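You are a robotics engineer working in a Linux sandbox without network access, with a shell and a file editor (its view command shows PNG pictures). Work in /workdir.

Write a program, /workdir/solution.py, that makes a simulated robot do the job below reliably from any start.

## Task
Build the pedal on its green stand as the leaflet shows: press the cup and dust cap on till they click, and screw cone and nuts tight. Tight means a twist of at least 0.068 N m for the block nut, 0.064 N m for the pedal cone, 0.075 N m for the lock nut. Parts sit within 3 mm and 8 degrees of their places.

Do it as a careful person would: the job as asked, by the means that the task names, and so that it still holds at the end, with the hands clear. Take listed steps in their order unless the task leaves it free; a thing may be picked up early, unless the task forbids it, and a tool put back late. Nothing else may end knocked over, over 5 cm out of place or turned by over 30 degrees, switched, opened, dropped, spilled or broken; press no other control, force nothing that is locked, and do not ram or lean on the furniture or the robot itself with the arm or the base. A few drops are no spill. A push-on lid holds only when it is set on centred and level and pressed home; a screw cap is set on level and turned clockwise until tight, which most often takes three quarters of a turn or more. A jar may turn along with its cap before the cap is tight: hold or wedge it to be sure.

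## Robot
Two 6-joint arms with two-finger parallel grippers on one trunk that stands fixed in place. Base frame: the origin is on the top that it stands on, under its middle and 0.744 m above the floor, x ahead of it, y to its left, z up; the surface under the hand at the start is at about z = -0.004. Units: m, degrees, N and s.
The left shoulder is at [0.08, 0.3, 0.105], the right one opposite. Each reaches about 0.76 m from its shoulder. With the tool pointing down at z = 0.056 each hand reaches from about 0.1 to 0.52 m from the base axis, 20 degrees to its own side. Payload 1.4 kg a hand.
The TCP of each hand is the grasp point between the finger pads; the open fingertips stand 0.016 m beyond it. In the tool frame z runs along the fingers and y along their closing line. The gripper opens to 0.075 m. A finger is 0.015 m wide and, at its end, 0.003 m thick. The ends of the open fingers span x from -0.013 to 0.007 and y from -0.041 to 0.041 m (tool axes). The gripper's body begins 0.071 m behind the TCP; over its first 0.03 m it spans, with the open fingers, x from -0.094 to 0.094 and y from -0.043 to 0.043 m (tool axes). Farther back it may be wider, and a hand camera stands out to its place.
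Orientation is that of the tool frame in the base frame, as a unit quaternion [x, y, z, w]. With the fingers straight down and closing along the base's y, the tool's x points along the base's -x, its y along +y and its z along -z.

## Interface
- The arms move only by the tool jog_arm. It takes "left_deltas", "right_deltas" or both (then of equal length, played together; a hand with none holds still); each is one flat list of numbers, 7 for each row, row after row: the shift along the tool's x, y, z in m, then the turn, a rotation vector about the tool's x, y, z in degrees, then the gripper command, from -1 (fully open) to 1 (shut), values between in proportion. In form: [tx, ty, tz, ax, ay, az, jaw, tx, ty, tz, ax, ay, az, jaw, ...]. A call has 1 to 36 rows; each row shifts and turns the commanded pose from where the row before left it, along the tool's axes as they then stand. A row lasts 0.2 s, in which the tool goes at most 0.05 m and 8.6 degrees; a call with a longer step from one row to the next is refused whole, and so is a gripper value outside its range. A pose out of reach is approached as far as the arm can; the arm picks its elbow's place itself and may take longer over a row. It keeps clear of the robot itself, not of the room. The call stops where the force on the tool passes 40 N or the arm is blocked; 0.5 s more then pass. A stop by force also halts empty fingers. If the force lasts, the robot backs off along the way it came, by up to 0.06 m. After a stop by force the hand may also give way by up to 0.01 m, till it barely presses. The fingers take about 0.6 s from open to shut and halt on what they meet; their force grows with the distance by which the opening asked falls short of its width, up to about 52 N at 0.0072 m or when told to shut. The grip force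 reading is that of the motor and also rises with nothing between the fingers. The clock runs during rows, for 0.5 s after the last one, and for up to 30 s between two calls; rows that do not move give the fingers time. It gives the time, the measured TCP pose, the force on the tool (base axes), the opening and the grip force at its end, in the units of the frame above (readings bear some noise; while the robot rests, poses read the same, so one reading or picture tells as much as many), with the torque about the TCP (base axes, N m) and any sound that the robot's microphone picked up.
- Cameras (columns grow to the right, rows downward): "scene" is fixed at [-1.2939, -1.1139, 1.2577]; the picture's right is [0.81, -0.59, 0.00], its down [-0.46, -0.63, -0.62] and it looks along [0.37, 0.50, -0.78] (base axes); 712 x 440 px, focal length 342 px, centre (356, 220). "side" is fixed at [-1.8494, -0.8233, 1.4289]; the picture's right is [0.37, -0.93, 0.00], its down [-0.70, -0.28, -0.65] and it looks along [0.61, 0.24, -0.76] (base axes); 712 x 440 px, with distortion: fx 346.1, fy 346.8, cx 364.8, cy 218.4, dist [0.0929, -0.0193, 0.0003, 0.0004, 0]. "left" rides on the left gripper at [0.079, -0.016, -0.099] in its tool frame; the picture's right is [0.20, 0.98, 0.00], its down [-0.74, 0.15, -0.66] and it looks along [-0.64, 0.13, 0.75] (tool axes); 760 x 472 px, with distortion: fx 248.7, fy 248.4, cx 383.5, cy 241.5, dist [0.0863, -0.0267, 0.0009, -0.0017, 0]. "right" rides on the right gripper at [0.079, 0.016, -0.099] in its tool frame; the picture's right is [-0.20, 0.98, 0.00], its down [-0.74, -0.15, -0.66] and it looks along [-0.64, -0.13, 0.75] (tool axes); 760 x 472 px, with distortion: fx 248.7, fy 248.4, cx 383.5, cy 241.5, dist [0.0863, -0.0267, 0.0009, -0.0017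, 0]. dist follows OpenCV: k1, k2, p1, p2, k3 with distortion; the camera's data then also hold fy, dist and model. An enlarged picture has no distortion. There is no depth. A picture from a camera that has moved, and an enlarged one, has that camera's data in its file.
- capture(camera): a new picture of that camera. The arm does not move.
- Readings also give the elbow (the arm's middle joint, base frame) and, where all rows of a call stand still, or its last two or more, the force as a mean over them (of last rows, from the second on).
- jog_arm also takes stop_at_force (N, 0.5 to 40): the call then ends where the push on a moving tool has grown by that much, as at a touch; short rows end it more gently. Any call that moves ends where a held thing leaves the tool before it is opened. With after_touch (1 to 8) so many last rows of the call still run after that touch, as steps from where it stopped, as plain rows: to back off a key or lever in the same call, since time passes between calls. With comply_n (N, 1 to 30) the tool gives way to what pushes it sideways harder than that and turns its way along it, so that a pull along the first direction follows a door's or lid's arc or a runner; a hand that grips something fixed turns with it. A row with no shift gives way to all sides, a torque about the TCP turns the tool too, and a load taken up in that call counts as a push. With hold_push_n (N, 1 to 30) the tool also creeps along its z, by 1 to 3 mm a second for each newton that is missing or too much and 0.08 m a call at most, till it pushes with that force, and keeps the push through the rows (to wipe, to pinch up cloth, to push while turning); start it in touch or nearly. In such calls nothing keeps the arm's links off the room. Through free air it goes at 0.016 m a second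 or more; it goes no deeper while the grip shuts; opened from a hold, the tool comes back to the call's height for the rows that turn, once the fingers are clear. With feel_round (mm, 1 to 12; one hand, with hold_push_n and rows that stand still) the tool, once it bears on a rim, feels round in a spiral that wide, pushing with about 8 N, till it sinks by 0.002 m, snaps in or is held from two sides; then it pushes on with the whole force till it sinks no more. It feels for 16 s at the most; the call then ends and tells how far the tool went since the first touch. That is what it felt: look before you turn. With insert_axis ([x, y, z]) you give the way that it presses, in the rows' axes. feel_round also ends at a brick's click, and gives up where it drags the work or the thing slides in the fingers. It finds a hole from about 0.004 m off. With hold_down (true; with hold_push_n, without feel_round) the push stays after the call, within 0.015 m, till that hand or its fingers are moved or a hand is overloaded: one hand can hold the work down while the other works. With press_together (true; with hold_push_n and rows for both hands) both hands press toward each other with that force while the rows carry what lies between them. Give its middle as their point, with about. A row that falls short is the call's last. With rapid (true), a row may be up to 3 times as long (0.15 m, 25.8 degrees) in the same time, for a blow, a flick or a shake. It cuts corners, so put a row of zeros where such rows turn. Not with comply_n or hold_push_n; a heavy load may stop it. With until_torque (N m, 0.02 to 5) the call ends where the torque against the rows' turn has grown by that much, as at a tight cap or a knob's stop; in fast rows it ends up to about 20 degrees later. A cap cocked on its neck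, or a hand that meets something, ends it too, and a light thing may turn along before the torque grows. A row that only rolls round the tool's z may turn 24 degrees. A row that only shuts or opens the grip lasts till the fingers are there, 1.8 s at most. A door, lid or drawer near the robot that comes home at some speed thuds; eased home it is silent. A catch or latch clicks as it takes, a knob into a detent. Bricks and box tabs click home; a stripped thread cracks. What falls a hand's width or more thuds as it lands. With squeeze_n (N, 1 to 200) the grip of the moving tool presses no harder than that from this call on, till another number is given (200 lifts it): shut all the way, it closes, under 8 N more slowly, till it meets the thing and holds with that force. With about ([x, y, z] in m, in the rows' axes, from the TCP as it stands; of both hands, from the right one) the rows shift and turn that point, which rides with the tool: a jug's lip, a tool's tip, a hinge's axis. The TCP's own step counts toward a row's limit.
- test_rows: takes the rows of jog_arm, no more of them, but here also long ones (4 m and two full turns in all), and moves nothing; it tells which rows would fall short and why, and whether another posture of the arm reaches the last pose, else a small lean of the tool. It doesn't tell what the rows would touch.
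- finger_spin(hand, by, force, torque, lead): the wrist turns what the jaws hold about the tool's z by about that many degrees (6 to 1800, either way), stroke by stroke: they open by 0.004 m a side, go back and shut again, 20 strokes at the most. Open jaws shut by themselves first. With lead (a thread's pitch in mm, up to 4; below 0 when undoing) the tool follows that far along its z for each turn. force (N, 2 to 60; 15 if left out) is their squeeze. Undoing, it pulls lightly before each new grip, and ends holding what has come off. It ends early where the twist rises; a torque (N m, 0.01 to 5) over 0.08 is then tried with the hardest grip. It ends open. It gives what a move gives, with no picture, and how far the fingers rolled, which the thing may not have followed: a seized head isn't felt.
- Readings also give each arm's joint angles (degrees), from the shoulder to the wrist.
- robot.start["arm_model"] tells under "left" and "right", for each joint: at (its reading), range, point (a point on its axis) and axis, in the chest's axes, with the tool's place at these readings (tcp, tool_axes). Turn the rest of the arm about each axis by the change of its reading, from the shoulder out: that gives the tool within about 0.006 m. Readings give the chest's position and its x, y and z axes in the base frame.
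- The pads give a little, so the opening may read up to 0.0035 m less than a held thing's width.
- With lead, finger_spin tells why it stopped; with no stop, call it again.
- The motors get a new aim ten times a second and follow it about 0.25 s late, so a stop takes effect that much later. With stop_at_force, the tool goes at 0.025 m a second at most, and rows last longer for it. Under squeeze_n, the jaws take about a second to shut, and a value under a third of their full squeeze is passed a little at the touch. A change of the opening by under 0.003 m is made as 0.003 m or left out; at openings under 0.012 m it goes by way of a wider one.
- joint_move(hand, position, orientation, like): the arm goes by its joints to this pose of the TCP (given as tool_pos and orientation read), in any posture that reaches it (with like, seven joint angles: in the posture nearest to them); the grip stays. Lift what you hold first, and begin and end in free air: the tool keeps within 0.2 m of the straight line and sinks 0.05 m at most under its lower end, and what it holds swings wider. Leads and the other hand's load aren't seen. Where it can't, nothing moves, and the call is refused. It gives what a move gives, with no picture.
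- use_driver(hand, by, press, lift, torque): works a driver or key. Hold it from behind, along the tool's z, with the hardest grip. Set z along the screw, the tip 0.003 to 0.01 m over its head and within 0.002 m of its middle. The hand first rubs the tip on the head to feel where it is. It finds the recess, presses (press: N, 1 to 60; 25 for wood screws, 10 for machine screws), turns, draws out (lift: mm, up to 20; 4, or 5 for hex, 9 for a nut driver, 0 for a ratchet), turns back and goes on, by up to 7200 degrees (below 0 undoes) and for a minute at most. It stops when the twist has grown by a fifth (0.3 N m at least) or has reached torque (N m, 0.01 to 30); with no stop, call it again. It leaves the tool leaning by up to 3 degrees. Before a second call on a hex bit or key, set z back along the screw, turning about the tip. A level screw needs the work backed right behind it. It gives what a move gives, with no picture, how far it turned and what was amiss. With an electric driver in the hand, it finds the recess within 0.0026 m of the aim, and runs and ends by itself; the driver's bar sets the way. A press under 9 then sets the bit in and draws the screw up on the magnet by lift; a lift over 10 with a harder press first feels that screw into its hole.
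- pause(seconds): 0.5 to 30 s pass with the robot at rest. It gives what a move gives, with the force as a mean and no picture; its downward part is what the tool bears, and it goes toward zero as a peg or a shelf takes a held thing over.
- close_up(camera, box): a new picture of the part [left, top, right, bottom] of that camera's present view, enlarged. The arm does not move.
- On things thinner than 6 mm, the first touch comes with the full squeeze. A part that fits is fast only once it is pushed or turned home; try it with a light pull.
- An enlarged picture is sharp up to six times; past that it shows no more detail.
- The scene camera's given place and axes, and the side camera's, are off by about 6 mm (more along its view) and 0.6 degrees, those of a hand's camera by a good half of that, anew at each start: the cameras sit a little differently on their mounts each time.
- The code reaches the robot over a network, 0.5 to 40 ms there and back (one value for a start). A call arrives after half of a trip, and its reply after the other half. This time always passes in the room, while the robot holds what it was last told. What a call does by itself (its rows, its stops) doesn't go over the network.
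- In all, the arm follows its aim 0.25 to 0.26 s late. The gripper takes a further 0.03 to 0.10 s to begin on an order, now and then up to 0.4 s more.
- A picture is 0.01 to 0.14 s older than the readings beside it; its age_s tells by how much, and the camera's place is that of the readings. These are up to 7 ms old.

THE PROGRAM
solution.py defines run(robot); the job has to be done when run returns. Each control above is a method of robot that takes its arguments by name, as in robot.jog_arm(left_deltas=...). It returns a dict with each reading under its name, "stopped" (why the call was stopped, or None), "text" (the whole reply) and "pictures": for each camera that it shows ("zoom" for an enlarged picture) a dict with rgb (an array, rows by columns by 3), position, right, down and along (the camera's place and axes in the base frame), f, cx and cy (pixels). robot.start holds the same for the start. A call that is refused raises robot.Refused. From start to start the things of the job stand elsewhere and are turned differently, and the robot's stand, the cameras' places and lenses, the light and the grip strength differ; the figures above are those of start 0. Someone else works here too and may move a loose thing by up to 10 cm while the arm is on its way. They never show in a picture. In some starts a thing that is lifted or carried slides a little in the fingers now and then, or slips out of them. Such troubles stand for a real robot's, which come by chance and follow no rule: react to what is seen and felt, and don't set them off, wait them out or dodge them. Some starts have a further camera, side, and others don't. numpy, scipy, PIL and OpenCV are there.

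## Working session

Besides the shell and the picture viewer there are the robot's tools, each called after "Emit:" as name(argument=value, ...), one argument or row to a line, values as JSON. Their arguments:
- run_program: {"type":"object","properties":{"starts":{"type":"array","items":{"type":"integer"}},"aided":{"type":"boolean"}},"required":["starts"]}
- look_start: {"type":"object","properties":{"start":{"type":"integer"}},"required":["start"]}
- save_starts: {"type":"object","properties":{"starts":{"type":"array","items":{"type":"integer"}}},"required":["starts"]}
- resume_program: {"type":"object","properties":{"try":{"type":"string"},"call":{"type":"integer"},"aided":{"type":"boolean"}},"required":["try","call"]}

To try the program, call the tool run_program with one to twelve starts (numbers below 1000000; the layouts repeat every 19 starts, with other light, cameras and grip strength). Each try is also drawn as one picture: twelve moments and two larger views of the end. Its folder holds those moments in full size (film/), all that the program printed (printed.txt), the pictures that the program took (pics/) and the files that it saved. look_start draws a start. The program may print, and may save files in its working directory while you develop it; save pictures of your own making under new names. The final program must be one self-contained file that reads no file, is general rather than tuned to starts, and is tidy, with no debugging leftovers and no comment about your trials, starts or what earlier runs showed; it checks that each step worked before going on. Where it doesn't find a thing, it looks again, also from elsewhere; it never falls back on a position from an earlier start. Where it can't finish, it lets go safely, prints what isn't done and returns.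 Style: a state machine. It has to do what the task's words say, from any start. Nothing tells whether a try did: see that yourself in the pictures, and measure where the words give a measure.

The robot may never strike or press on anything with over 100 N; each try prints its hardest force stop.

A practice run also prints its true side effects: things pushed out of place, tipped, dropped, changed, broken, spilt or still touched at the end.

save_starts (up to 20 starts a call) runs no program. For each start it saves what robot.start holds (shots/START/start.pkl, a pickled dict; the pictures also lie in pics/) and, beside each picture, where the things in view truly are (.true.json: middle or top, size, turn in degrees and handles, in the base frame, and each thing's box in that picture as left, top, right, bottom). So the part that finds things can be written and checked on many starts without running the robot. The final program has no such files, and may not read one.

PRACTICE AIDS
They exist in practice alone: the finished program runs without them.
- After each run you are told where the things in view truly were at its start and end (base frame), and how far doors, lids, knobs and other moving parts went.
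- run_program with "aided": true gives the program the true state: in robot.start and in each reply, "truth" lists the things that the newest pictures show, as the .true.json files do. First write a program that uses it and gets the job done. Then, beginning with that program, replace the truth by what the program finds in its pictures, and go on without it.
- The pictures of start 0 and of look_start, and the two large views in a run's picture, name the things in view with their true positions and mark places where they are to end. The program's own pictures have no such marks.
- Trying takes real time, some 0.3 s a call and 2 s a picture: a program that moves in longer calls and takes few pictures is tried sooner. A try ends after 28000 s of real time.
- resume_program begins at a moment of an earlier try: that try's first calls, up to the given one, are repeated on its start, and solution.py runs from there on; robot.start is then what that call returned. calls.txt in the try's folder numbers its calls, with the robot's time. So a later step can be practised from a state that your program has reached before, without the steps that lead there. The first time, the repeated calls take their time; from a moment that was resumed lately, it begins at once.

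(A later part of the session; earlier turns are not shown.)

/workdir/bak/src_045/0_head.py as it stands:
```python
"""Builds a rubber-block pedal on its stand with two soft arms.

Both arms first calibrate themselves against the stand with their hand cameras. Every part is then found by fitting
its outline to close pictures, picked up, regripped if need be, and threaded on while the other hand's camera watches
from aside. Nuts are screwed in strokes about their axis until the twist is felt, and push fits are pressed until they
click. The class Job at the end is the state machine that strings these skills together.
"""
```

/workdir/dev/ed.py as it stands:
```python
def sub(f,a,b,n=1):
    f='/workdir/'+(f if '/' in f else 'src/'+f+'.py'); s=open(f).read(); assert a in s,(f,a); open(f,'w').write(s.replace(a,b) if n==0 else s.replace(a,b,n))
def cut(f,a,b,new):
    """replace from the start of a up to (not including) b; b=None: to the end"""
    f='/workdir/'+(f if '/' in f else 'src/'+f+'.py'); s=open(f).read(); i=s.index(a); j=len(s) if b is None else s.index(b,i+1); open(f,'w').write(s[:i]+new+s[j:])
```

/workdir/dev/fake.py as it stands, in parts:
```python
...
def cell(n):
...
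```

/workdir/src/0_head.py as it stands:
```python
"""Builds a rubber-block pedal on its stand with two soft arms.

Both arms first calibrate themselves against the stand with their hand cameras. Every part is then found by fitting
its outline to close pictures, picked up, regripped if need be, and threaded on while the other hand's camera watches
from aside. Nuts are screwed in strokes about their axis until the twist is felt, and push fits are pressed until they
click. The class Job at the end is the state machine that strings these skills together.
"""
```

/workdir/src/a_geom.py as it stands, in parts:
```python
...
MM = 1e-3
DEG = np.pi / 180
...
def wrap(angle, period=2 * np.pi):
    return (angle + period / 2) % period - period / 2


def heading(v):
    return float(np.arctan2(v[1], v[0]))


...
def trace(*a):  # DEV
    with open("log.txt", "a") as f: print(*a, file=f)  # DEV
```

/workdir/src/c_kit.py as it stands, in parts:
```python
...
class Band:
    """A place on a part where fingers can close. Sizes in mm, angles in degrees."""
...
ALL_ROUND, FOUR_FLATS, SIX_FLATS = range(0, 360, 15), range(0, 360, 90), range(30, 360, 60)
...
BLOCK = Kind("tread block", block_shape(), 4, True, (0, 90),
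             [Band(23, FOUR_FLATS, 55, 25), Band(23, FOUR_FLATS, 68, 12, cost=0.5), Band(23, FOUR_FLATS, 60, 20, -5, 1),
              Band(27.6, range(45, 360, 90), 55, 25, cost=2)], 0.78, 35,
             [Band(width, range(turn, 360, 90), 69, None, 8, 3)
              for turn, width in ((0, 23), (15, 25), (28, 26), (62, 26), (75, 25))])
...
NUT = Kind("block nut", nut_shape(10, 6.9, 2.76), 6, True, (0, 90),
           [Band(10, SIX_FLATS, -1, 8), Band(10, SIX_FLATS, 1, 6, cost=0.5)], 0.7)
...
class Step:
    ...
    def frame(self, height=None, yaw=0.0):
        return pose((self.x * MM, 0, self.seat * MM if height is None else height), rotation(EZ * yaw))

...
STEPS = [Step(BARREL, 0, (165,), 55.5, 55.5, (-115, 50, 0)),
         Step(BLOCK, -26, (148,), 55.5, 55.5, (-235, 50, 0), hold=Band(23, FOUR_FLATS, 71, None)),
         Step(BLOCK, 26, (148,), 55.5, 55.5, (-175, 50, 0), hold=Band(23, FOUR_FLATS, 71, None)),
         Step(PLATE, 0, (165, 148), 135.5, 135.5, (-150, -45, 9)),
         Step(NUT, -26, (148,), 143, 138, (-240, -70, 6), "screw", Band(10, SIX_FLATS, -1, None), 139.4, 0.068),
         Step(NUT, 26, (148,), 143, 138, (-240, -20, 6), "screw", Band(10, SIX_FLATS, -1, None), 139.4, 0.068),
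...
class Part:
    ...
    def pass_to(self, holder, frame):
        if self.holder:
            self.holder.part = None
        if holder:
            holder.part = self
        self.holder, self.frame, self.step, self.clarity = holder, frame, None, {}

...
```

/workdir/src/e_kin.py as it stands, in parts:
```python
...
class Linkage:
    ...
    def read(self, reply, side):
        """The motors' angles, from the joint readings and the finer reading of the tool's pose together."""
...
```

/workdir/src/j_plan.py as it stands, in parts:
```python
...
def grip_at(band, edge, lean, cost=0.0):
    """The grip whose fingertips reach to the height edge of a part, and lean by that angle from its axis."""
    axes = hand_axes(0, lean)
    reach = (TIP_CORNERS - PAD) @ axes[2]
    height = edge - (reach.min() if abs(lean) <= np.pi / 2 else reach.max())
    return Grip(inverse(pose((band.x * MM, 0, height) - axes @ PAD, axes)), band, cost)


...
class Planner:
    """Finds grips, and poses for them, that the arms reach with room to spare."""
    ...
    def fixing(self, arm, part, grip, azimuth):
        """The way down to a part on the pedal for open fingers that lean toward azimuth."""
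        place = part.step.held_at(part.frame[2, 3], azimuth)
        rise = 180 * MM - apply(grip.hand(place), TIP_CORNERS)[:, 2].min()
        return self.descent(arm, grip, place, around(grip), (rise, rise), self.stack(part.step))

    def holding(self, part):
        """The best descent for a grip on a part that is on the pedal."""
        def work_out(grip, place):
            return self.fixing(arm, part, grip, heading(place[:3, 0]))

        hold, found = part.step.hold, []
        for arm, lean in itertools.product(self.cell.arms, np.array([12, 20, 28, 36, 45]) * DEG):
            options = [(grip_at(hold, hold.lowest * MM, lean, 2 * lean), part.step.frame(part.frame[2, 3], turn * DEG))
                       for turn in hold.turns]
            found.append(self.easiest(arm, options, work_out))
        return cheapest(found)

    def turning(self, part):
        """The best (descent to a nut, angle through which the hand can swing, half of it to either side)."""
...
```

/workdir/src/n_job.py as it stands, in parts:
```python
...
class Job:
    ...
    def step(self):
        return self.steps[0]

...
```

```bash
cd /workdir; cat dev/sim.py; cat dev/build.py
```

```text
"""stand-in robot: sim.py N [seed] [trouble] -> runs solution.py (built with rec) in /tmp/sim_N"""
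from fake import *
from scipy.spatial import ConvexHull
COL={BARREL:(200,205,215),BLOCK:(48,45,45),PLATE:(205,205,210),NUT:(215,200,90),CUP:(190,195,205),CAGE:(215,215,225),CONE:(60,60,66),WASHER:(200,95,60),LOCK_NUT:(200,205,215),CAP:(200,205,215)}
HOLES={BARREL:[(6.63,0,0),(6.63,80,0)],BLOCK:[(2.86,0,0),(2.86,80,0)],PLATE:[(r,z,x) for r,x in((2.9,-26),(6.85,0),(2.9,26)) for z in(.15,2.35)],NUT:[(2.76,0,0),(2.76,6.9,0)],CUP:[(4.9,0,0)],CAGE:[(4.5,1.65,0),(4.5,2.35,0)],CONE:[(4.23,0,0),(4.23,9.4,0)],WASHER:[(4.22,.2,0),(4.22,1.35,0)],LOCK_NUT:[(4.18,0,0),(4.18,6.5,0)],CAP:[(11.9,0,0)]}
_F={}
def faces(shape):
    if id(shape) not in _F:
        out=[]
        for h in shape.pieces:
            for eq in np.unique(h.equations.round(5),axis=0):
                P=h.points[np.abs(h.points@eq[:3]+eq[3])<3e-5]
                if len(P)<3: continue
                L=(P-P.mean(0))@upright(eq[:3]); out.append((P[np.argsort(np.arctan2(L[:,1],L[:,0]))],eq[:3],1))
        for k,H in HOLES.items():
            if k.shape is shape:
                for r,z,x in H:
                    s=1 if z*MM>shape.middle[2] else -1
                    out.append((np.array([r*level(a)+(x,0,z+.05*s) for a in np.arange(24)*np.pi/12])*MM,EZ*s,.35))
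        _F[id(shape)]=out,np.array([f[0][0] for f in out]),np.array([f[1] for f in out])
    return _F[id(shape)]
def render(bodies,cam,f,cx,cy,W,H):
    im=np.zeros((H,W,3),np.uint8); im[:]=(80,105,105); zb=np.zeros((H,W),np.float32); back=inverse(cam); light=unit([.45,-.6,.65])
    U=((np.arange(W)-cx)/f).astype(np.float32); V=((np.arange(H)-cy)/f).astype(np.float32)
    for shape,F,col in bodies:
        T=back@F; m=apply(T,shape.middle); r=shape.radius
        if m[2]<-r or m[0]-U[-1]*m[2]>r*np.hypot(1,U[-1]) or U[0]*m[2]-m[0]>r*np.hypot(1,U[0]) or m[1]-V[-1]*m[2]>r*np.hypot(1,V[-1]) or V[0]*m[2]-m[1]>r*np.hypot(1,V[0]): continue
        fs,P0,N=faces(shape); Nc=N@T[:3,:3].T; D=(apply(T,P0)*Nc).sum(1)
        for i in np.nonzero(D<-1e-6)[0]:
            P=apply(T,fs[i][0])
            if P[:,2].min()<.01:
                Q=[]
                for a,b in zip(P,np.roll(P,-1,0)):
                    if a[2]>=.01: Q.append(a)
                    if (a[2]<.01)!=(b[2]<.01): Q.append(a+(b-a)*(.01-a[2])/(b[2]-a[2]))
                if len(Q)<3: continue
                P=np.array(Q)
            px=P[:,:2]/P[:,2:]*f+(cx,cy); x0,y0=np.maximum(np.floor(px.min(0)),0).astype(int); x1,y1=np.minimum(np.ceil(px.max(0))+1,(W,H)).astype(int)
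            if x1<=x0 or y1<=y0: continue
            mask=np.zeros((y1-y0,x1-x0),np.uint8); cv2.fillConvexPoly(mask,np.round((px-(x0,y0))*16).astype(np.int32),1,8,4)
            n=(Nc[i]/D[i]).astype(np.float32); w=np.minimum(n[0]*U[x0:x1]+(n[1]*V[y0:y1]+n[2])[:,None],np.float32(1/P[:,2].min()))
            sel=(mask>0)&(w>zb[y0:y1,x0:x1]); np.copyto(zb[y0:y1,x0:x1],w,where=sel)
            im[y0:y1,x0:x1][sel]=np.clip(np.array(col)*fs[i][2]*(.72+.42*(F[:3,:3]@N[i])@light),0,255)
    return im
class Thing:
    def __init__(s,kind,F): s.kind,s.F,s.on,s.hold,s.fast,s.tight=kind,F,None,{},False,False
class Sim:
    class Refused(Exception): pass
    def __init__(s,n,seed,trouble):
        s.start=R(n).start; s.base,s.leaflet,F=layout(n); s.things=[Thing(st.kind,f) for st,f in zip(STEPS,F)]; s.rng=r=np.random.default_rng(seed); s.clock=0; s.trouble=trouble; s.n=0; s.A={}; s.heard=None; s.events=0
        s.noise=r.normal(0,2,(472,760,3)).astype(np.float32); s.maps=None
        for side in('left','right'):
            a=Arm(s,side); fl=r.multivariate_normal(np.zeros(42),a.told.likely_flaws()).reshape(7,6)*.8; fl[0]*=(.05,.05,.05,.5,.5,.6); fl[6]*=.3
            a.real=a.told.bent(fl,s.base); a.mount0=pose(a.told_eye,a.mount[:3,:3]); a.mount=nudged(a.mount,r.normal(0,1,6)*np.repeat([2*MM,.25*DEG],3)); a.cmd=a.told.forward(a.angles); a.sq=50; a.tz=0; s.A[side]=a
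        s.dead=np.array([.45,.7,.9,1,.8,.8])*DEG
    def reply(s,stopped=None):
        r=dict(stopped=stopped,clock=s.clock,text='',pictures={})
        if s.heard: r['heard'],s.heard=s.heard,None
        for k,a in s.A.items():
            T=a.told.forward(a.angles)
            r.update({k+'_tool_pos':T[:3,3].round(4),k+'_orientation':Rotation.from_matrix(T[:3,:3]).as_quat().round(3),k+'_joint angles':np.insert(a.angles/DEG,2,0).round(1),k+'_gripper_width':round(a.width,4),k+'_grip_force':a.sq,k+'_wrist_force':[0,0,0],k+'_ft_torque':[0,0,.1+a.tz+s.rng.normal(0,.02)]})
        return r
    def axis_of(s,t):
        low=apply(t.F,[(0,0,0),(0,0,t.kind.height)]); low=low[low[:,2].argmin()]
        return next((st for st in STEPS if st.kind is t.kind and abs(t.F[2,2])>.9 and norm(low[:2]-(st.x*MM,0))<.0045 and .04<low[2]<st.mouths[-1]*MM+.001),None)
    def fall(s,t):
        st=s.axis_of(t)
        if st: t.on=st; t.F=st.frame(st.rest*MM,0 if t.kind is PLATE else heading(t.F[:3,0])+s.rng.normal(0,.02)); return
        m=apply(t.F,t.kind.shape.middle); tilt=np.degrees(np.arccos(np.clip(abs(t.F[2,2]) if t.kind.reversible else t.F[2,2],-1,1))); tilt=min(t.kind.rests,key=lambda x:abs(x-tilt))
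        if m[2]>.09: s.heard='thud'; tilt=s.rng.choice(t.kind.rests)
        while m[2]>.09 and (abs(m[0])<.09 and abs(m[1])<.075 or abs(m[0])>.33 or not -.2<m[1]<.09): m[:2]=m[:2]*.9+s.rng.normal(0,.03,2)
        k=2 if tilt%180 else 0; A=max(t.kind.attitudes(tilt,2*DEG),key=lambda A:np.cos((heading(A[:3,k])-heading(t.F[:3,k]))*((1+t.kind.reversible) if k else t.kind.folds)))
        t.F=shifted(A,(m[0],m[1],0 if (np.abs(m[:2])<BOARD_HALF).all() else TABLE_LEVEL)); trace('SIM fell',t.kind.name,m.round(3),tilt)
    def row(s,k,opening):
        a=s.A[k]; aim=a.told.solve(a.cmd,a.aim); before=a.hand
        if aim is not None: a.aim=aim
        d=a.aim-a.angles; mv=np.abs(d)>s.dead; a.angles=np.where(mv,a.aim-np.sign(d)*(s.dead-np.abs(s.rng.normal(0,.12,6))*DEG),a.angles); H=a.hand; s.clock+=.2; a.tz=0
        held=next((t for t in s.things if k in t.hold),None)
        if held and opening>a.width+.001:
            del held.hold[k]
            if not held.hold and not held.on: s.fall(held)
            held=None
        if not held:
            old,a.width=a.width,opening
            for t in s.things:
                T=inverse(H)@t.F
                if opening<old and norm(apply(T,t.kind.shape.middle))<.08:
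                    G=np.array([(x,y,z) for x,z in((-4,15.5),(1,15.5),(6,15.5),(1,13),(1,10.6),(6,11),(-4,10),(-8,10),(3,9),(-2,12),(3,12),(-1,9),(1,6)) for y in np.arange(-20,20,.25)])*MM; Q=apply(inverse(T),G)
                    ins=np.any([(Q@h[:,:3].T+h[:,3]).max(1)<.0002 for h in t.kind.shape.hulls],0); y=G[ins,1]
                    if len(y)>1 and np.ptp(y)>opening+.001:
                        a.width=np.ptp(y)-.0008; t.z0=H[2,3]; t.hold[k]=shifted(T,-EY*(y.max()+y.min())/2)
                        if np.abs(y).max()>old/2+.001: trace('SIM finger hit',t.kind.name,y.min(),y.max(),old)
                if t.on and t.kind is CAP and opening<.002 and not t.fast and norm(apply(H,TIP_CORNERS[1])-(0,0,.16))<.007: t.fast=True; t.F=t.on.frame(); s.heard='snap'
        elif held.on:
            st=held.on; z,yaw=held.F[2,3],heading(held.F[:3,0])
            if H[2,3]>held.z0+.006 and not held.fast and z>st.rest*MM-.0005: held.on=None
            elif st.fixing=='screw':
                turn=wrap(heading(H[:3,1])-heading(before[:3,1]))
                if z>st.seat*MM: held.F=st.frame(z+turn/2/np.pi*MM,yaw+turn)
                else: a.tz=.0055*a.sq; held.tight|=a.sq>20
            elif st.fixing=='press' and H[2,3]<held.z0-.009 and not held.fast: held.fast=True; held.F=st.frame(); s.heard='snap'
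        elif len(held.hold)==1:
            if s.trouble and norm(H[:3,3]-before[:3,3])>.015:
                u=s.rng.random()
                if u<.012: trace('SIM slide',held.kind.name); held.hold[k]=turned(shifted(held.hold[k],-H[2,:3]*(1,0,1)*.002),EY*s.rng.normal(0,.12),PAD)
                if u>.993: held.hold.clear(); s.fall(held); a.width=opening; return 'the held thing left the tool'
            held.F=H@held.hold[k]
        if s.trouble and s.events<2 and s.clock>400 and s.rng.random()<.0005:
            loose=[t for t in s.things if t.kind in(BLOCK,CUP,CAP) and not t.on and not t.hold]
            if loose:
                t=loose[0]
                for _ in range(99):
                    F=shifted(t.F,.07*level(s.rng.uniform(0,7)))
                    if (np.abs(F[:2,3])<BOARD_HALF-.02).all()==(np.abs(t.F[:2,3])<BOARD_HALF).all() and F[1,3]<.1 and clearance([(t.kind.shape,shifted(F,EZ*.003))],[(BOARD,HERE)],.01)>0 and clearance([(t.kind.shape,F)],[(STAND,HERE)]+[(u.kind.shape,u.F) for u in s.things if u is not t],.02)>.015: t.F=F; s.events+=1; trace('SIM moved',t.kind.name,F[:3,3]); break
    def jog_arm(s,left_deltas=None,right_deltas=None,squeeze_n=None,rapid=False):
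        k='left' if left_deltas else 'right'; a=s.A[k]; rows=np.reshape(left_deltas or right_deltas,(-1,7)); a.sq=squeeze_n or a.sq; s.clock+=.5
        if len(rows)>36 or np.linalg.norm(rows[:,:3],axis=1).max()>.05 or np.linalg.norm(rows[:,3:6],axis=1).max()>8.6 or np.abs(rows[:,6]).max()>1 or not np.isfinite(rows).all(): raise s.Refused('rows')
        json.dumps([left_deltas,right_deltas,squeeze_n])
        for r in rows:
            a.cmd=a.cmd@pose(r[:3],rotation(r[3:6]*DEG)); stop=s.row(k,(1-r[6])/2*.075)
            if stop:
                for b in s.A.values(): b.cmd=b.told.forward(b.angles)
                return s.reply(stop)
        return s.reply()
    def joint_move(s,hand,position,orientation,like):
        a=s.A[hand]; a.cmd=pose(position,Rotation.from_quat(orientation).as_matrix()); s.row(hand,0 if any(hand in t.hold for t in s.things) else a.width); s.clock+=.5; return s.reply()
    def test_rows(s,**k): json.dumps(k); assert len(list(k.values())[0])<=36*7; return dict(text='every row is in reach',stopped=None)
    def pause(s,seconds): s.clock+=seconds; return s.reply()
    def scene(s,k):
        B=[(TABLE,HERE,(135,98,72)),(BOARD,HERE,(172,150,115)),(STAND,HERE,(175,180,185)),(GREEN,HERE,(50,100,70)),(LEAFLET,s.leaflet,(215,205,195)),(POLE,s.base,(40,40,40))]+[(t.kind.shape,t.F,COL[t.kind]) for t in s.things]
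        for j,a in s.A.items():
            B+=[(sh,F,(52,48,46)) for sh,F in a.hand_bodies(a.hand,a.width)[:3+(j!=k)]+(a.link_bodies(a.angles) if j!=k else [])]
        return B
    def picture(s,k,im,name,**lens):
        a=s.A[k]; C=a.told.forward(a.angles)@a.mount0; s.n+=1
        im=np.clip(cv2.GaussianBlur(im,(0,0),.7)+s.noise,0,255).astype(np.uint8); cv2.imwrite('pics/%04d.jpg'%s.n,im[:,:,::-1])
        return dict(text='',stopped=None,pictures={name:dict(rgb=im,position=C[:3,3],right=C[:3,0],down=C[:3,1],along=C[:3,2],**lens)})
    def capture(s,camera):
        a=s.A[camera]; L=a.lens
        if s.maps is None:
            r=Camera(L,HERE).rays(np.stack(np.meshgrid(np.arange(760.),np.arange(472.)),-1).reshape(-1,2)); s.maps=(r[:,:2]/r[:,2:]*400+(640,420)).reshape(472,760,2).astype(np.float32)
        im=cv2.remap(cv2.GaussianBlur(render(s.scene(camera),a.hand@a.mount,400,640,420,1280,840),(0,0),.6),s.maps,None,cv2.INTER_LINEAR)
        return s.picture(camera,im,camera,**{q:L[q] for q in('f','fy','cx','cy','dist')})
    def close_up(s,camera,box):
        a=s.A[camera]; L=a.lens; z=760/(box[2]-box[0]); f,cx,cy=L['f']*z,(L['cx']-box[0])*z,(L['cy']-box[1])*z
        if not(0<=box[0]<box[2]<=760 and 0<=box[1]<box[3]<=472): raise s.Refused('box')
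        return s.picture(camera,render(s.scene(camera),a.hand@a.mount,f,cx-.5,cy-.5,760,472),'zoom',f=f,cx=cx,cy=cy)
GREEN=Shape(9).prism(rectangle(54.75,39.75),2.5,18.65).lathe([(16.05,18.6),(16.05,34.15)]).prism(rectangle(4.95,11.75,29),18.6,52.65).prism(rectangle(4.95,11.75,-29),18.6,52.65)
if __name__=='__main__':
    n,seed,trouble=([int(x) for x in sys.argv[1:]]+[0,0])[:3]; d=f'/workdir/runs/sim{n}'; os.system(f'rm -rf {d}; mkdir -p {d}/pics'); os.chdir(d)
    import importlib.util
    spec=importlib.util.spec_from_file_location('solution','/workdir/solution.py'); m=sys.modules['solution']=importlib.util.module_from_spec(spec); spec.loader.exec_module(m)
    s=Sim(n,seed,trouble); t=time.time(); m.run(s); print('clock',s.clock,'wall',time.time()-t,[(t.kind.name,round(t.F[2,3]/MM,1),t.fast or t.tight) for t in s.things])
import glob,re,sys
out=''
for f in sorted(glob.glob('/workdir/src/[0-9a-z]*.py')):
    s=re.sub(r'^from [a-z]_\w+ import \*\n','',open(f).read(),flags=re.M).strip('\n')
    out+=s+('\n' if f.endswith('0_head.py') else '\n\n\n')
args=[]
for n in sys.argv[1:]:
    if n.endswith('.pkl'):
        import base64,zlib; args+=['CK=%r'%base64.b64encode(zlib.compress(open(n,'rb').read())),'CKCALL='+re.findall(r'ck(\d+)',n)[0]]
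    else: args.append(n)
if not args: out=re.sub(r'^.*# DEV\n','',out,flags=re.M)
for n in args: out+=(open(f'/workdir/dev/{n}.py').read() if '=' not in n else n+'\n')+'\n'
open('/workdir/solution.py','w').write(out.rstrip('\n')+'\n')
compile(out,'solution.py','exec')
```

Emit:
save_starts(
  starts=[274,275,276,277,278,279,280,281,282,283,284,285,286,287,288,289,290,291,292,293],
)

```text
shots/274: start.pkl, pics/000_scene.true.json, pics/000_right.true.json, pics/000_left.true.json, pics/000_side.true.json
start 275: the simulator could not run this start; take another
shots/276: start.pkl, pics/000_scene.true.json, pics/000_right.true.json, pics/000_left.true.json, pics/000_side.true.json
shots/277: start.pkl, pics/000_scene.true.json, pics/000_right.true.json, pics/000_left.true.json, pics/000_side.true.json
shots/278: start.pkl, pics/000_scene.true.json, pics/000_right.true.json, pics/000_left.true.json, pics/000_side.true.json
start 279: the simulator could not run this start; take another
shots/280: start.pkl, pics/000_scene.true.json, pics/000_right.true.json, pics/000_left.true.json, pics/000_side.true.json
shots/281: start.pkl, pics/000_scene.true.json, pics/000_right.true.json, pics/000_left.true.json, pics/000_side.true.json
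shots/282: start.pkl, pics/000_scene.true.json, pics/000_right.true.json, pics/000_left.true.json, pics/000_side.true.json
start 283: the simulator could not run this start; take another
start 284: the simulator could not run this start; take another
shots/285: start.pkl, pics/000_scene.true.json, pics/000_right.true.json, pics/000_left.true.json, pics/000_side.true.json
shots/286: start.pkl, pics/000_scene.true.json, pics/000_right.true.json, pics/000_left.true.json, pics/000_side.true.json
shots/287: start.pkl, pics/000_scene.true.json, pics/000_right.true.json, pics/000_left.true.json, pics/000_side.true.json
shots/288: start.pkl, pics/000_scene.true.json, pics/000_right.true.json, pics/000_left.true.json, pics/000_side.true.json
shots/289: start.pkl, pics/000_scene.true.json, pics/000_right.true.json, pics/000_left.true.json, pics/000_side.true.json
shots/290: start.pkl, pics/000_scene.true.json, pics/000_right.true.json, pics/000_left.true.json, pics/000_side.true.json
shots/291: start.pkl, pics/000_scene.true.json, pics/000_right.true.json, pics/000_left.true.json, pics/000_side.true.json
shots/292: start.pkl, pics/000_scene.true.json, pics/000_right.true.json, pics/000_left.true.json, pics/000_side.true.json
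shots/293: start.pkl, pics/000_scene.true.json, pics/000_right.true.json, pics/000_left.true.json, pics/000_side.true.json
```

```bash
cd /workdir/dev; export PYTHONPATH=.:$PYTHONPATH
python3 - <<'E'
from ed import *
sub('c_kit','Band(10, SIX_FLATS, -1, None), 139.4','Band(10, SIX_FLATS, 0.6, None), 139.4',0)
s=open('sim.py').read()
s=s.replace("""                if z>st.seat*MM: held.F=st.frame(z+turn/2/np.pi*MM,yaw+turn)
""","""                if z>st.seat*MM or turn>.02:
                    held.F=st.frame(z+turn/2/np.pi*MM,yaw+turn); held.tight&=not turn>.02
                    if os.environ.get('ASKEW') and st.x==26 and not getattr(s,'askew',0):
                        s.askew=1; b=next(t for t in s.things if t.kind is BLOCK and t.on.x==26); b.F=b.on.frame(yaw=-15*DEG); trace('SIM block askew')
""")
s=s.replace("""            elif st.fixing=='press' and""","""            elif st.kind is BLOCK and sum(t.tight for t in s.things if t.kind is NUT)<2: held.F=st.frame(z,yaw+wrap(heading(H[:3,1])-heading(before[:3,1])))
            elif st.fixing=='press' and""")
s=s.replace("round(t.F[2,3]/MM,1),t.fast","round(t.F[2,3]/MM,1),round(heading(t.F[:3,0])/DEG),t.fast")
open('sim.py','w').write(s)
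E
cd ..; grep -n "139.4" src/c_kit.py; python3 dev/build.py rec WALL_LIMIT=13500; cd dev
(ASKEW=1 OMP_NUM_THREADS=1 python3 sim.py 209 1 0 > /tmp/s209.txt 2>&1 &) ; sleep 5; cat plans.py | head -40
```

```text
231:         Step(NUT, -26, (148,), 143, 138, (-240, -70, 6), "screw", Band(10, SIX_FLATS, 0.6, None), 139.4, 0.068),
232:         Step(NUT, 26, (148,), 143, 138, (-240, -20, 6), "screw", Band(10, SIX_FLATS, 0.6, None), 139.4, 0.068),
"""plans.py n..: planners alone on the saved layouts"""
from fake import *
def lean(g): return round(np.degrees(np.arctan2(-g.frame[0,2],-g.frame[2,2])))
for n in map(int,sys.argv[1:]):
    c=cell(n); P=Planner(c); out=[]
    for s in STEPS:
        t=time.time(); parts=[p for p in c.parts if p.kind is s.kind and not p.step]; b=P.building(parts[0],s); txt=''
        P.daring=False; p,d=P.fetching(parts,b)
        if d is None: P.daring=True; txt+='!'; p,d=P.fetching(parts,b)
        for k in range(4):
            if d is None: txt+='NOPICK'; break
            txt+='%s%d(%.1f)'%(d.arm.side[0],lean(d.grip),d.cost)+('[t%d s%d e%d x%d]'%(d.grip.band.turns[0],d.skew/DEG,d.below[2]/DEG,d.grip.band.x) if P.daring else ''); a=d.arm; g=upright_grip(p.kind,d.grip); p.pass_to(a,g.frame); p.band=g.band
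            if P.delivering(p,s): break
            m=P.handing(a,p,grip_of(p),b)
            if m: txt+=' H>'; d=m[1]; continue
            e=P.setting_down(a,p,grip_of(p),b); txt+=' S>' if e else ' s>'; e=e or P.setting_down(a,p,grip_of(p))
            if e is None: txt+='NOSET'; break
            p.pass_to(None,e.place); p,d=P.fetching([p],b)
        else: txt+='LOOP'
        p.pass_to(None,s.frame(s.rest*MM)); p.step=s
        if s.fixing=='screw': d,span=P.turning(p); txt+=' T:'+('NONE' if d is None else '%s%d/%d'%(d.arm.side[0],lean(d.grip),span/DEG+.5))
        if s.fixing=='press': d=P.holding(p); txt+=' P:'+('NONE' if d is None else '%s%d'%(d.arm.side[0],lean(d.grip)))
        p.frame=s.frame(); t=time.time()-t; out.append('%s %s%s'%(s.kind.name.split()[-1],txt,' %.0fs'%t if t>15 else ''))
    print(n,' | '.join(out),flush=True)
```

```bash
cd /workdir/dev; export PYTHONPATH=.:$PYTHONPATH
cat > tn.py <<'E'
from fake import *
import dataclasses
def lean(g): return round(np.degrees(np.arctan2(-g.frame[0,2],-g.frame[2,2])))
for n in map(int,sys.argv[1:]):
    c=cell(n); P=Planner(c); out=[]
    for s in STEPS[:6]:
        p=[p for p in c.parts if p.kind is s.kind and not p.step][0]
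        p.pass_to(None,s.frame(s.rest*MM)); p.step=s
        if s.fixing=='screw':
            for low in (-1,0.6):
                p.step=dataclasses.replace(s,hold=Band(10,SIX_FLATS,low,None))
                d,span=P.turning(p); out.append('NONE' if d is None else '%s%d/%d@%d'%(d.arm.side[0],lean(d.grip),span/DEG+.5,d.yaw/DEG))
            p.step=s; out.append('|')
        p.frame=s.frame()
    for b in [p for p in c.parts if p.kind is BLOCK]:
        d=P.holding(b); out.append('NONE' if d is None else 'B:%s%d@%d'%(d.arm.side[0],lean(d.grip),d.yaw/DEG))
    print(n,' '.join(out),flush=True)
E
OMP_NUM_THREADS=1 timeout 200 python3 tn.py 255 259 261 262 263 265 266 267 268 270 271 272 273 253 254
```

```text
255 l45/45@101 l45/40@103 | l36/115@136 l36/115@136 | B:l45@180 B:l36@180
259 r32/35@-169 r32/35@-169 | r45/120@-147 r45/120@-147 | B:r45@180 B:r36@180
261 l21/140@46 l21/140@46 | l14/140@46 l14/140@46 | B:l28@0 B:l28@0
262 l21/135@85 l21/135@85 | l21/150@83 l21/150@83 | NONE NONE
263 l28/120@53 l28/115@55 | l21/95@55 l21/95@55 | B:l45@0 B:l45@0
265 l28/125@50 l32/120@52 | r45/100@123 r45/100@123 | B:l36@0 B:l36@0
266 l14/95@105 l14/95@105 | l21/135@95 l21/130@93 | B:r45@180 B:r36@180
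267 l28/135@47 l28/135@47 | l14/125@47 l14/125@47 | B:l28@0 B:l28@0
268 l21/130@90 l21/130@90 | l21/150@90 l21/145@93 | B:r45@180 B:r45@180
270 l14/90@106 l14/90@106 | l21/140@106 l21/135@108 | B:r45@180 B:r36@180
271 l21/130@90 l21/130@90 | l21/135@87 l21/135@87 | B:r45@180 B:r45@180
272 l14/95@105 l14/95@105 | l21/150@103 l21/145@105 | B:r45@180 B:r36@180
273 l21/140@84 l21/140@84 | l21/150@79 l21/145@82 | NONE NONE
253 l14/95@105 l14/90@108 | l21/140@103 l21/140@103 | B:r45@180 B:r36@180
254 l21/140@84 l21/140@84 | l21/150@79 l21/150@79 | NONE NONE
```

```bash
cd /workdir/dev; export PYTHONPATH=.:$PYTHONPATH
sed -n 140,175p ../src/j_plan.py
cat > tb.py <<'E'
from fake import *
for n in map(int,sys.argv[1:]):
    c=cell(n); P=Planner(c); out=[]
    for s in STEPS[:6]:
        p=[p for p in c.parts if p.kind is s.kind and not p.step][0]
        p.pass_to(None,s.frame()); p.step=s
    for daring in (False,True):
      P.daring=daring
      for b in [p for p in c.parts if p.kind is BLOCK]:
        ok=[]
        for arm in c.arms:
            for lean in (0,6,12,20,28,36,45,52,60,70):
                for turn in (0,180):
                    d=P.fixing(arm,b,grip_at(b.step.hold,b.step.hold.lowest*MM,lean*DEG),turn*DEG)
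                    if d: ok.append('%s%d@%d(%.1f)'%(arm.side[0],lean,turn,d.cost))
        print(n,daring,b.step.x,ok,flush=True)
E
OMP_NUM_THREADS=1 timeout 200 python3 tb.py 262 273 254 268; grep -v "^ " /tmp/s209.txt | tail -5
```

```text
        cost = 0.0
        for rise in np.unique(np.r_[np.arange(0, rises[1], 12 * MM), rises]):
            raised = shifted(hand, rise * way)
            higher = None if angles is None else arm.reach(raised, angles)
            crowding = None if higher is None else self.crowding(arm, higher, raised, opening, without)
            if crowding is None:
                if rise <= rises[0]:
                    return None
                cost += 6 * (rises[1] - rise)
                break
            angles, cost = higher, max(cost, crowding + self.strain(arm, higher))
        return Descent(arm, grip, place, opening, angles, below, cost + grip.cost, way)

    def easiest(self, arm, options, work_out, enough=3):
        """The best descent for the (grip, place) options, of which those with easy postures are tried first."""
        postures = [(arm.reach(grip.hand(place)), grip, place) for grip, place in options]
        postures = sorted((p for p in postures if p[0] is not None), key=lambda p: self.strain(arm, p[0]))
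        return cheapest(itertools.islice(filter(None, (work_out(grip, place) for _, grip, place in postures)), enough))

    def picking(self, arm, part, grip, place, skew=0.0):
        """The way down to a part that lies at place, or that is to lie there."""
        def work_out(variant, _):
            for spare in (22, 14, 8):
                opening = min(grip.width + spare * MM + part.kind.height * abs(np.sin(skew)), arm.WIDEST)
                descent = self.descent(arm, variant, place, opening, (least, max(least, 115 * MM)), [part])
                if descent:
                    eye = (descent.hand @ arm.mount)[:3, 3] + 20 * MM * EZ
                    unseen = hidden(apply(place, part.shape.corners), eye, self.cell.things([part])[2:], 0).mean()
                    awry = abs(skew) + max(0.0, abs(descent.hand[2, 1]) - 0.1) + max(0.0, descent.hand[2, 2] + 0.45)
                    return replace(descent, cost=descent.cost + 2 * unseen + (22 - spare) / 20 + 3 * awry, skew=skew)
            return None

        place = skewed(part, place, skew)
        least = 175 * MM - place[2, 3] if apply(place, part.shape.corners)[:, 2].min() > 50 * MM else 35 * MM
        hands = [(variant, variant.hand(place)) for variant in variants(part.kind, grip)]
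        slant, tilt = np.array((30, 76) if self.daring else (12, 62)) * DEG
262 False -26 ['r52@180(0.0)', 'r60@180(0.0)', 'r70@180(0.0)']
262 False 26 ['r52@180(0.0)', 'r60@180(0.0)', 'r70@180(0.0)']
262 True -26 ['r52@180(0.0)', 'r60@180(0.0)', 'r70@180(0.0)']
262 True 26 ['r52@180(0.0)', 'r60@180(0.0)', 'r70@180(0.0)']
273 False -26 ['r52@180(0.0)', 'r60@180(0.0)', 'r70@180(0.0)']
273 False 26 ['r52@180(0.0)', 'r60@180(0.0)', 'r70@180(0.0)']
273 True -26 ['r52@180(0.0)', 'r60@180(0.0)', 'r70@180(0.0)']
273 True 26 ['r52@180(0.0)', 'r60@180(0.0)', 'r70@180(0.0)']
254 False -26 ['r52@180(0.0)', 'r60@180(0.0)', 'r70@180(0.0)']
254 False 26 ['r52@180(0.0)', 'r60@180(0.0)', 'r70@180(0.0)']
254 True -26 ['r52@180(0.0)', 'r60@180(0.0)', 'r70@180(0.0)']
254 True 26 ['r52@180(0.0)', 'r60@180(0.0)', 'r70@180(0.0)']
268 False -26 ['r45@180(0.0)', 'r52@180(0.0)', 'r60@180(0.0)', 'r70@180(0.0)']
268 False 26 ['r45@180(0.0)', 'r52@180(0.0)', 'r60@180(0.0)', 'r70@180(0.0)']
268 True -26 ['r45@180(0.0)', 'r52@180(0.0)', 'r60@180(0.0)', 'r70@180(0.0)']
268 True 26 ['r45@180(0.0)', 'r52@180(0.0)', 'r60@180(0.0)', 'r70@180(0.0)']
```

```bash
cd /workdir/dev; export PYTHONPATH=.:$PYTHONPATH
python3 - <<'E'
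from ed import *
sub('j_plan','''        hold, found = part.step.hold, []
        for arm, lean in itertools.product(self.cell.arms, np.array([12, 20, 28, 36, 45]) * DEG):
''','''        hold, found = part.step.hold, []
        leans = [12, 20, 28, 36, 45] + ([] if part.step.fixing == "press" else [54, 62])
        for arm, lean in itertools.product(self.cell.arms, np.array(leans) * DEG):
''')
E
cd ..; python3 dev/build.py rec WALL_LIMIT=13500; cd dev
(ASKEW=1 OMP_NUM_THREADS=1 python3 sim.py 262 1 0 > /tmp/s262.txt 2>&1 &) ; sleep 100; grep -n "SIM\|STRAIGHTEN\|FIX\|in place\|Error\|Traceback" /tmp/s209.txt | tail -40
```

```text
(no output)
```

```bash
cd /workdir; ls -la runs/sim209 runs/sim262 /tmp/s209.txt /tmp/s262.txt | head -40; cat dev/rec.py | head -60; ps aux | grep sim.py | head
```

```text
-rw-r--r-- 1 agent agent    0 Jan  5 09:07 /tmp/s209.txt
-rw-r--r-- 1 agent agent    0 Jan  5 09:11 /tmp/s262.txt

runs/sim209:
total 4560
drwxr-xr-x   3 agent agent    4096 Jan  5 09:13 .
drwxr-xr-x 165 agent agent    4096 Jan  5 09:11 ..
-rw-r--r--   1 agent agent  159010 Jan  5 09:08 ck102.pkl
-rw-r--r--   1 agent agent  180400 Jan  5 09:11 ck1079.pkl
-rw-r--r--   1 agent agent  184341 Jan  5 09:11 ck1198.pkl
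-rw-r--r--   1 agent agent  188280 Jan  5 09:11 ck1317.pkl
-rw-r--r--   1 agent agent  189959 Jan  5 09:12 ck1378.pkl
-rw-r--r--   1 agent agent  191212 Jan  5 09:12 ck1477.pkl
-rw-r--r--   1 agent agent  191844 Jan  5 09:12 ck1524.pkl
-rw-r--r--   1 agent agent  195416 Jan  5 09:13 ck1763.pkl
-rw-r--r--   1 agent agent  196088 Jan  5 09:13 ck1810.pkl
-rw-r--r--   1 agent agent  167453 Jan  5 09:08 ck193.pkl
-rw-r--r--   1 agent agent  168122 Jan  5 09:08 ck262.pkl
-rw-r--r--   1 agent agent  168796 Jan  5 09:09 ck332.pkl
-rw-r--r--   1 agent agent  169476 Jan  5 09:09 ck440.pkl
-rw-r--r--   1 agent agent  171834 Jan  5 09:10 ck680.pkl
-rw-r--r--   1 agent agent  176459 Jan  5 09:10 ck959.pkl
-rw-r--r--   1 agent agent   97639 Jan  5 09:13 log.txt
drwxr-xr-x   2 agent agent   12288 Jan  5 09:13 pics
-rw-r--r--   1 agent agent 1812337 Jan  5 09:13 views.pkl

runs/sim262:
total 1296
drwxr-xr-x   3 agent agent   4096 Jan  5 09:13 .
drwxr-xr-x 165 agent agent   4096 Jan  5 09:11 ..
-rw-r--r--   1 agent agent 160837 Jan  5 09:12 ck107.pkl
-rw-r--r--   1 agent agent 168002 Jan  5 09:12 ck183.pkl
-rw-r--r--   1 agent agent 168658 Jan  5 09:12 ck237.pkl
-rw-r--r--   1 agent agent 169330 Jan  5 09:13 ck292.pkl
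-rw-r--r--   1 agent agent 170022 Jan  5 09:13 ck370.pkl
-rw-r--r--   1 agent agent  13996 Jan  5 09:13 log.txt
drwxr-xr-x   2 agent agent   4096 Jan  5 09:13 pics
-rw-r--r--   1 agent agent 443699 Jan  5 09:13 views.pkl
import pickle,time,os,traceback
np.set_printoptions(precision=2,suppress=True,linewidth=170)
JOB=[None]; COUNT=[0]
class Stop(BaseException): pass
def _wrap():
    look=Arm.look
    def logged(self,points=None,*a,**k):
        v=look(self,points,*a,**k); c=JOB[0].cell; v.n=self.robot.pics-1
        e=dict(n=v.n,side=self.side,frame=v.frame,hand=self.hand,width=self.width,angles=self.angles,clock=self.reply['clock'],pic=dict(f=v.focal[0],fy=v.focal[1],cx=v.centre[0]+.5,cy=v.centre[1]+.5,dist=v.dist),truth=self.robot.truth,call=self.robot.calls,arms=[(a.hand,a.width,a.mount,a.real.chain(a.angles)[1]) for a in c.arms],parts=[(p.kind.name,None if p.frame is None else p.place,bool(p.holder)) for p in c.parts])
        with open('views.pkl','ab') as f: pickle.dump(e,f)
        return v
    Arm.look=logged
_wrap()
class Spy:
    def __init__(s,robot): s.r=robot; s.start=robot.start; s.Refused=robot.Refused; s.truth=robot.start.get('truth'); s.calls=s.pics=0; s.clock=0; s.t0=time.time()
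    def __getattr__(s,n):
        def call(**k):
            if time.time()-s.t0>globals().get('WALL_LIMIT',9000) or s.clock>globals().get('SIM_LIMIT',1e9): raise Stop
            r=getattr(s.r,n)(**k); s.calls+=1; s.pics+=n in('capture','close_up'); s.clock=r.get('clock',s.clock)
            if r.get('pictures'): s.truth=r.get('truth')
            odd={k:v for k,v in r.items() if k in('heard','stopped') and v}
            if odd: trace('  !!',s.calls,n,odd)
            return r
        return call
def note(*a): r=JOB[0].cell.arms[0].robot; trace('[%d %.0fs %.0fw %.0fc p%d]'%(r.calls,r.clock,time.time()-r.t0,time.process_time(),r.pics),*a)
def watch(job,state,trouble=None):
    if trouble is not None:
        note('SETBACK',state.name,repr(trouble))
        if not isinstance(trouble,Setback): trace(traceback.format_exc())
    else:
        if state is State.DECIDE: checkpoint(job)
        note('==',state.name,job.steps[0].kind.name if job.steps else '')
class _P(pickle.Pickler):
    def persistent_id(s,o):
        if isinstance(o,Spy): return 'robot'
        if isinstance(o,Step): return 'STEPS[%d]'%STEPS.index(o)
        if isinstance(o,Band): return repr(o)
        if isinstance(o,State): return 'State.'+o.name
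        if isinstance(o,(Shape,Kind)):
            for k,v in globals().items():
                if v is o and k.isupper(): return k
        if isinstance(o,type) and globals().get(o.__name__) is o and o.__module__==Arm.__module__: return o.__name__
def checkpoint(job):
    c=job.cell; keep=c._hands,c.postures,job.planner.postures; c._hands={}; c.postures=job.planner.postures=None
    for a in c.arms: a.reply={k:v for k,v in a.reply.items() if k not in('pictures','truth')}; a.lens={**a.lens,'rgb':np.zeros((472,760,0))}
    with open('ck%d.pkl'%c.arms[0].robot.calls,'wb') as f: _P(f).dump(job)
    c._hands,c.postures,job.planner.postures=keep
def unpack(data,robot):
    import io
    class U(pickle.Unpickler):
        def persistent_load(s,k): return robot if k=='robot' else eval(k)
    job=U(io.BytesIO(data)).load(); r=np.random.default_rng(0)
    job.cell.postures=r.uniform(*Cell.POSTURE_RANGE,(12000,6))*DEG; job.planner.postures=r.uniform(*Planner.MEETING_RANGE,(15000,6))*DEG
    for a in job.cell.arms: a.__dict__.setdefault('remainder',np.zeros(6))
    job.planner.__dict__.setdefault('daring',False); job.handler.gauge.__dict__.setdefault('firm',False)
    return job
def tweak(job,robot): pass
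def run(robot):
    import base64,zlib
    robot=Spy(robot)
agent    20158  0.0  0.0   4320  2628 ?        S    09:13   0:00 grep sim.py
```

```bash
cd /workdir; grep -n "SIM\|==\|SETBACK\|Traceback" runs/sim209/log.txt | sed -n '28,75p'; a=$(grep -n "== STRAIGHTEN" runs/sim209/log.txt | sed -n 2p | cut -d: -f1); sed -n "$a,+75p" runs/sim209/log.txt | cut -c1-170
```

```text
347:[485 500s 131w 128c p165] == CHECK block nut
354:[487 500s 132w 129c p167] == FIX block nut
552:[676 783s 151w 148c p202] == STRAIGHTEN block nut
556:[680 791s 152w 149c p203] == NEXT_STEP block nut
557:[680 791s 152w 149c p203] == DECIDE block nut
558:[680 791s 152w 149c p203] == PICK block nut
568:[715 822s 157w 155c p210] == PUT_ON block nut
604:[740 839s 165w 162c p223] == CHECK block nut
611:[742 839s 165w 163c p225] == FIX block nut
631:SIM block askew
759:[887 1074s 182w 179c p248] == STRAIGHTEN block nut
811:[949 1148s 192w 189c p263] SETBACK STRAIGHTEN Setback('the fingers are not on the tread block')
812:[949 1148s 192w 189c p263] == RECOVER block nut
815:[959 1162s 193w 190c p264] == DECIDE block nut
816:[959 1162s 193w 190c p264] == CHECK block nut
821:[960 1162s 194w 191c p265] == FIX block nut
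869:[1008 1223s 201w 198c p275] == STRAIGHTEN block nut
921:[1069 1314s 213w 209c p290] SETBACK STRAIGHTEN Setback('the fingers are not on the tread block')
922:[1069 1314s 213w 209c p290] == RECOVER block nut
925:[1079 1324s 213w 210c p291] == DECIDE block nut
926:[1079 1324s 213w 210c p291] == CHECK block nut
931:[1080 1324s 214w 211c p292] == FIX block nut
983:[1129 1386s 221w 218c p302] == STRAIGHTEN block nut
1035:[1188 1465s 232w 228c p317] SETBACK STRAIGHTEN Setback('the fingers are not on the tread block')
1036:[1188 1465s 232w 228c p317] == RECOVER block nut
1039:[1198 1479s 233w 229c p318] == DECIDE block nut
1040:[1198 1479s 233w 229c p318] == CHECK block nut
1045:[1199 1479s 233w 230c p319] == FIX block nut
1093:[1246 1539s 241w 237c p329] == STRAIGHTEN block nut
1145:[1307 1625s 252w 248c p344] SETBACK STRAIGHTEN Setback('the fingers are not on the tread block')
1146:[1307 1625s 252w 248c p344] == RECOVER block nut
1149:[1317 1635s 253w 249c p345] == DECIDE block nut
1150:[1317 1635s 253w 249c p345] == CHECK block nut
1155:[1318 1635s 253w 249c p346] == FIX block nut
1207:[1371 1702s 261w 257c p356] == STRAIGHTEN block nut
1214:[1378 1715s 263w 259c p358] == NEXT_STEP block nut
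1215:[1378 1715s 263w 259c p358] == DECIDE cup
1216:[1378 1715s 263w 259c p358] == PICK cup
1227:[1417 1753s 269w 265c p366] == PUT_ON cup
1258:[1450 1778s 277w 273c p378] == CHECK cup
1265:[1452 1778s 278w 274c p380] == FIX cup
1287:[1477 1807s 284w 279c p386] == NEXT_STEP cup
1288:[1477 1807s 284w 279c p386] == DECIDE ball cage
1289:[1477 1807s 284w 279c p386] == PICK ball cage
1297:[1494 1824s 291w 286c p391] == PUT_ON ball cage
1327:[1518 1843s 299w 294c p402] == CHECK ball cage
1332:[1524 1854s 301w 296c p403] == NEXT_STEP ball cage
1333:[1524 1854s 301w 296c p403] == DECIDE cone
[887 1074s 182w 179c p248] == STRAIGHTEN block nut
   pedal 248 left 0.59/519 [ 0.1 -0.   0. ]
   part  248 left 0.80/122 [ 0.  -0.1  0.1]
  at [-25.99  -0.01  55.43] lean [-0.02 -0.02] yaw 0.8 in hand [-25.99  -0.01  55.43] [-0. -0.  1.]
   pedal 249 left 0.58/421 [-0.2 -0.1 -0. ]
   part  249 left 0.78/133 [ 0.   0.4 -0.3]
  at [25.99 -0.   55.49] lean [-0.04 -0.01] yaw -15.4 in hand [25.99 -0.   55.49] [-0. -0.  1.]
  turning left lean 21.0 153.36142813745673 120.00000000000001
   pedal 250 left 0.65/307 [-0.1  0.3 -0.2]
   part  250 left 0.78/181 [ 0.  -0.5  0.5]
  at [ 25.98  -0.01 138.02] lean [ 0. -0.] yaw -2.4 in hand [ 25.98  -0.01 138.02] [ 0. -0.  1.]
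   pedal 251 left 0.66/309 [ 0.1  0.1 -0.1]
   part  251 left 0.77/178 [ 0.1 -0.5  0.5]
  at [ 25.99  -0.   138.02] lean [-0.    0.03] yaw -2.5 in hand [ 25.99  -0.   138.02] [-0.  0.  1.]
   pedal 252 left 0.63/282 [-0.1 -0.1  0. ]
   part  252 left 0.71/117 [ 0.  -0.2  0.1]
  at [ 26.    -0.01 137.96] lean [-0.   -0.02] yaw -2.6 in hand [ 26.    -0.01 137.96] [-0. -0.  1.]
   pedal 253 left 0.68/308 [ 0.1 -0.2  0. ]
   part  253 left 0.79/171 [-0.6 -0.4  0.6]
  at [ 25.98   0.02 138.01] lean [-0.04 -0.01] yaw -2.8 in hand [ 25.98   0.02 138.01] [-0. -0.  1.]
   pedal 254 left 0.65/193 [-0.8  0.2 -0.3]
   part  254 left 0.75/169 [ 0.3 -0.2  0.3]
  at [ 25.98  -0.05 138.03] lean [-0.04  0.01] yaw -2.4 in hand [ 25.98  -0.05 138.03] [-0.  0.  1.]
   pedal 255 left 0.68/301 [ 0.4  0.1 -0.1]
   part  255 left 0.79/169 [-0.5 -0.4  0.4]
  at [ 25.98   0.01 138.01] lean [-0.06  0.01] yaw -2.6 in hand [ 25.98   0.01 138.01] [-0.  0.  1.]
  shut 33 0.0094 52.0 
  turned 153 0.0094 52.0 0.06838532084626814
    load [0 0 0] [ 0.4   0.56 -0.86  0.98  0.7   0.65] slack [ 0.   -0.08  0.14  0.03 -0.02 -0.  ] enough inf pad [ 28.72  -9.82 124.79]
  sight 256 left 0.61 [-0.2  0.2  0.3 -0.1 -0.1 -0. ]
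  stand moved 0.6099863275359592 [ 0.15 -0.09  0.    0.    0.    0.  ]
   pedal 257 right 0.72/406 [ 0.6 -0.2  0.2]
   part  257 right 0.61/148 [ 3.2 -0.   3.1]
  at [25.98  0.05 55.94] lean [-0.32  0.1 ] yaw -12.8 in hand [25.98  0.05 55.94] [-0.01  0.    1.  ]
   pedal 258 right 0.72/394 [-0.4 -0.  -0.1]
   part  258 right 0.64/151 [ 3.2 -0.2  2.7]
  at [25.99  0.03 56.21] lean [-0.12  0.03] yaw -11.8 in hand [25.99  0.03 56.21] [-0.  0.  1.]
   pedal 259 right 0.62/398 [-1.   0.5 -0.8]
   part  259 right 0.70/172 [-0.1 -0.5 -0.2]
  at [26.   -0.02 56.16] lean [ 0.13 -0.19] yaw -15.7 in hand [26.   -0.02 56.16] [ 0. -0.  1.]
  shut 164 0.0097 35 
   pedal 260 right 0.55/415 [-0.7  0.1 -0.1]
   part  260 right 0.80/167 [-0.3 -0.  -0.5]
  at [26.   -0.04 55.86] lean [-0.04 -0.  ] yaw -15.8 in hand [26.   -0.04 55.86] [-0. -0.  1.]
  shut 164 0.0318 35 
   pedal 261 right 0.55/427 [ 0.3 -0.1  0. ]
   part  261 right 0.80/168 [-0.  -0.1 -0.1]
  at [26.   -0.02 55.75] lean [-0.11  0.03] yaw -15.6 in hand [26.   -0.02 55.75] [-0.  0.  1.]
  shut 164 0.0318 35 LIFTED
   pedal 262 right 0.55/417 [ 0.2 -0.   0.1]
   part  262 right 0.80/168 [-0.1 -0.  -0. ]
  at [26.   -0.01 55.71] lean [-0.11  0.04] yaw -15.5 in hand [26.   -0.01 55.71] [-0.  0.  1.]
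[949 1148s 192w 189c p263] SETBACK STRAIGHTEN Setback('the fingers are not on the tread block')
[949 1148s 192w 189c p263] == RECOVER block nut
  sight 263 right 0.66 [-0.2 -0.1  0.2  0.  -0.2  0.1]
  stand moved 0.660189832418285 [ 0.02  0.17  0.    0.    0.   -0.07]
[959 1162s 193w 190c p264] == DECIDE block nut
[959 1162s 193w 190c p264] == CHECK block nut
  released
   pedal 264 right 0.68/243 [-0.7  0.1 -0.2]
   part  264 right 0.75/166 [0.6 0.2 0.6]
  at [ 26.02   0.01 138.47] lean [0.41 0.35] yaw 22.7 in hand [ 26.02   0.01 138.47] [0.01 0.01 1.  ]
[960 1162s 194w 191c p265] == FIX block nut
  turning left lean 21.0 153.36162737062136 120.00000000000001
   pedal 265 left 0.65/309 [-0.1  0.2 -0.2]
   part  265 left 0.71/177 [-0.  -0.5  0.3]
  at [ 25.99  -0.02 138.32] lean [-0.04 -0.01] yaw 39.2 in hand [ 25.99  -0.02 138.32] [-0. -0.  1.]
   pedal 266 left 0.66/307 [-0.   0.2 -0.2]
   part  266 left 0.72/177 [ 0.1 -0.5  0.5]
  at [ 25.99  -0.01 138.3 ] lean [-0.01  0.05] yaw 39.1 in hand [ 25.99  -0.01 138.3 ] [-0.  0.  1.]
   pedal 267 left 0.63/282 [-0.  -0.  -0.1]
   part  267 left 0.70/169 [ 0.  -0.3  0.2]
  at [ 25.99  -0.01 138.24] lean [-0.05  0.  ] yaw 39.4 in hand [ 25.99  -0.01 138.24] [-0.  0.  1.]
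   pedal 268 left 0.68/307 [ 0.1 -0.2  0. ]
   part  268 left 0.80/173 [-0.7 -0.5  0.6]
  at [ 25.98   0.02 138.26] lean [-0.08  0.02] yaw 39.1 in hand [ 25.98   0.02 138.26] [-0.  0.  1.]
```

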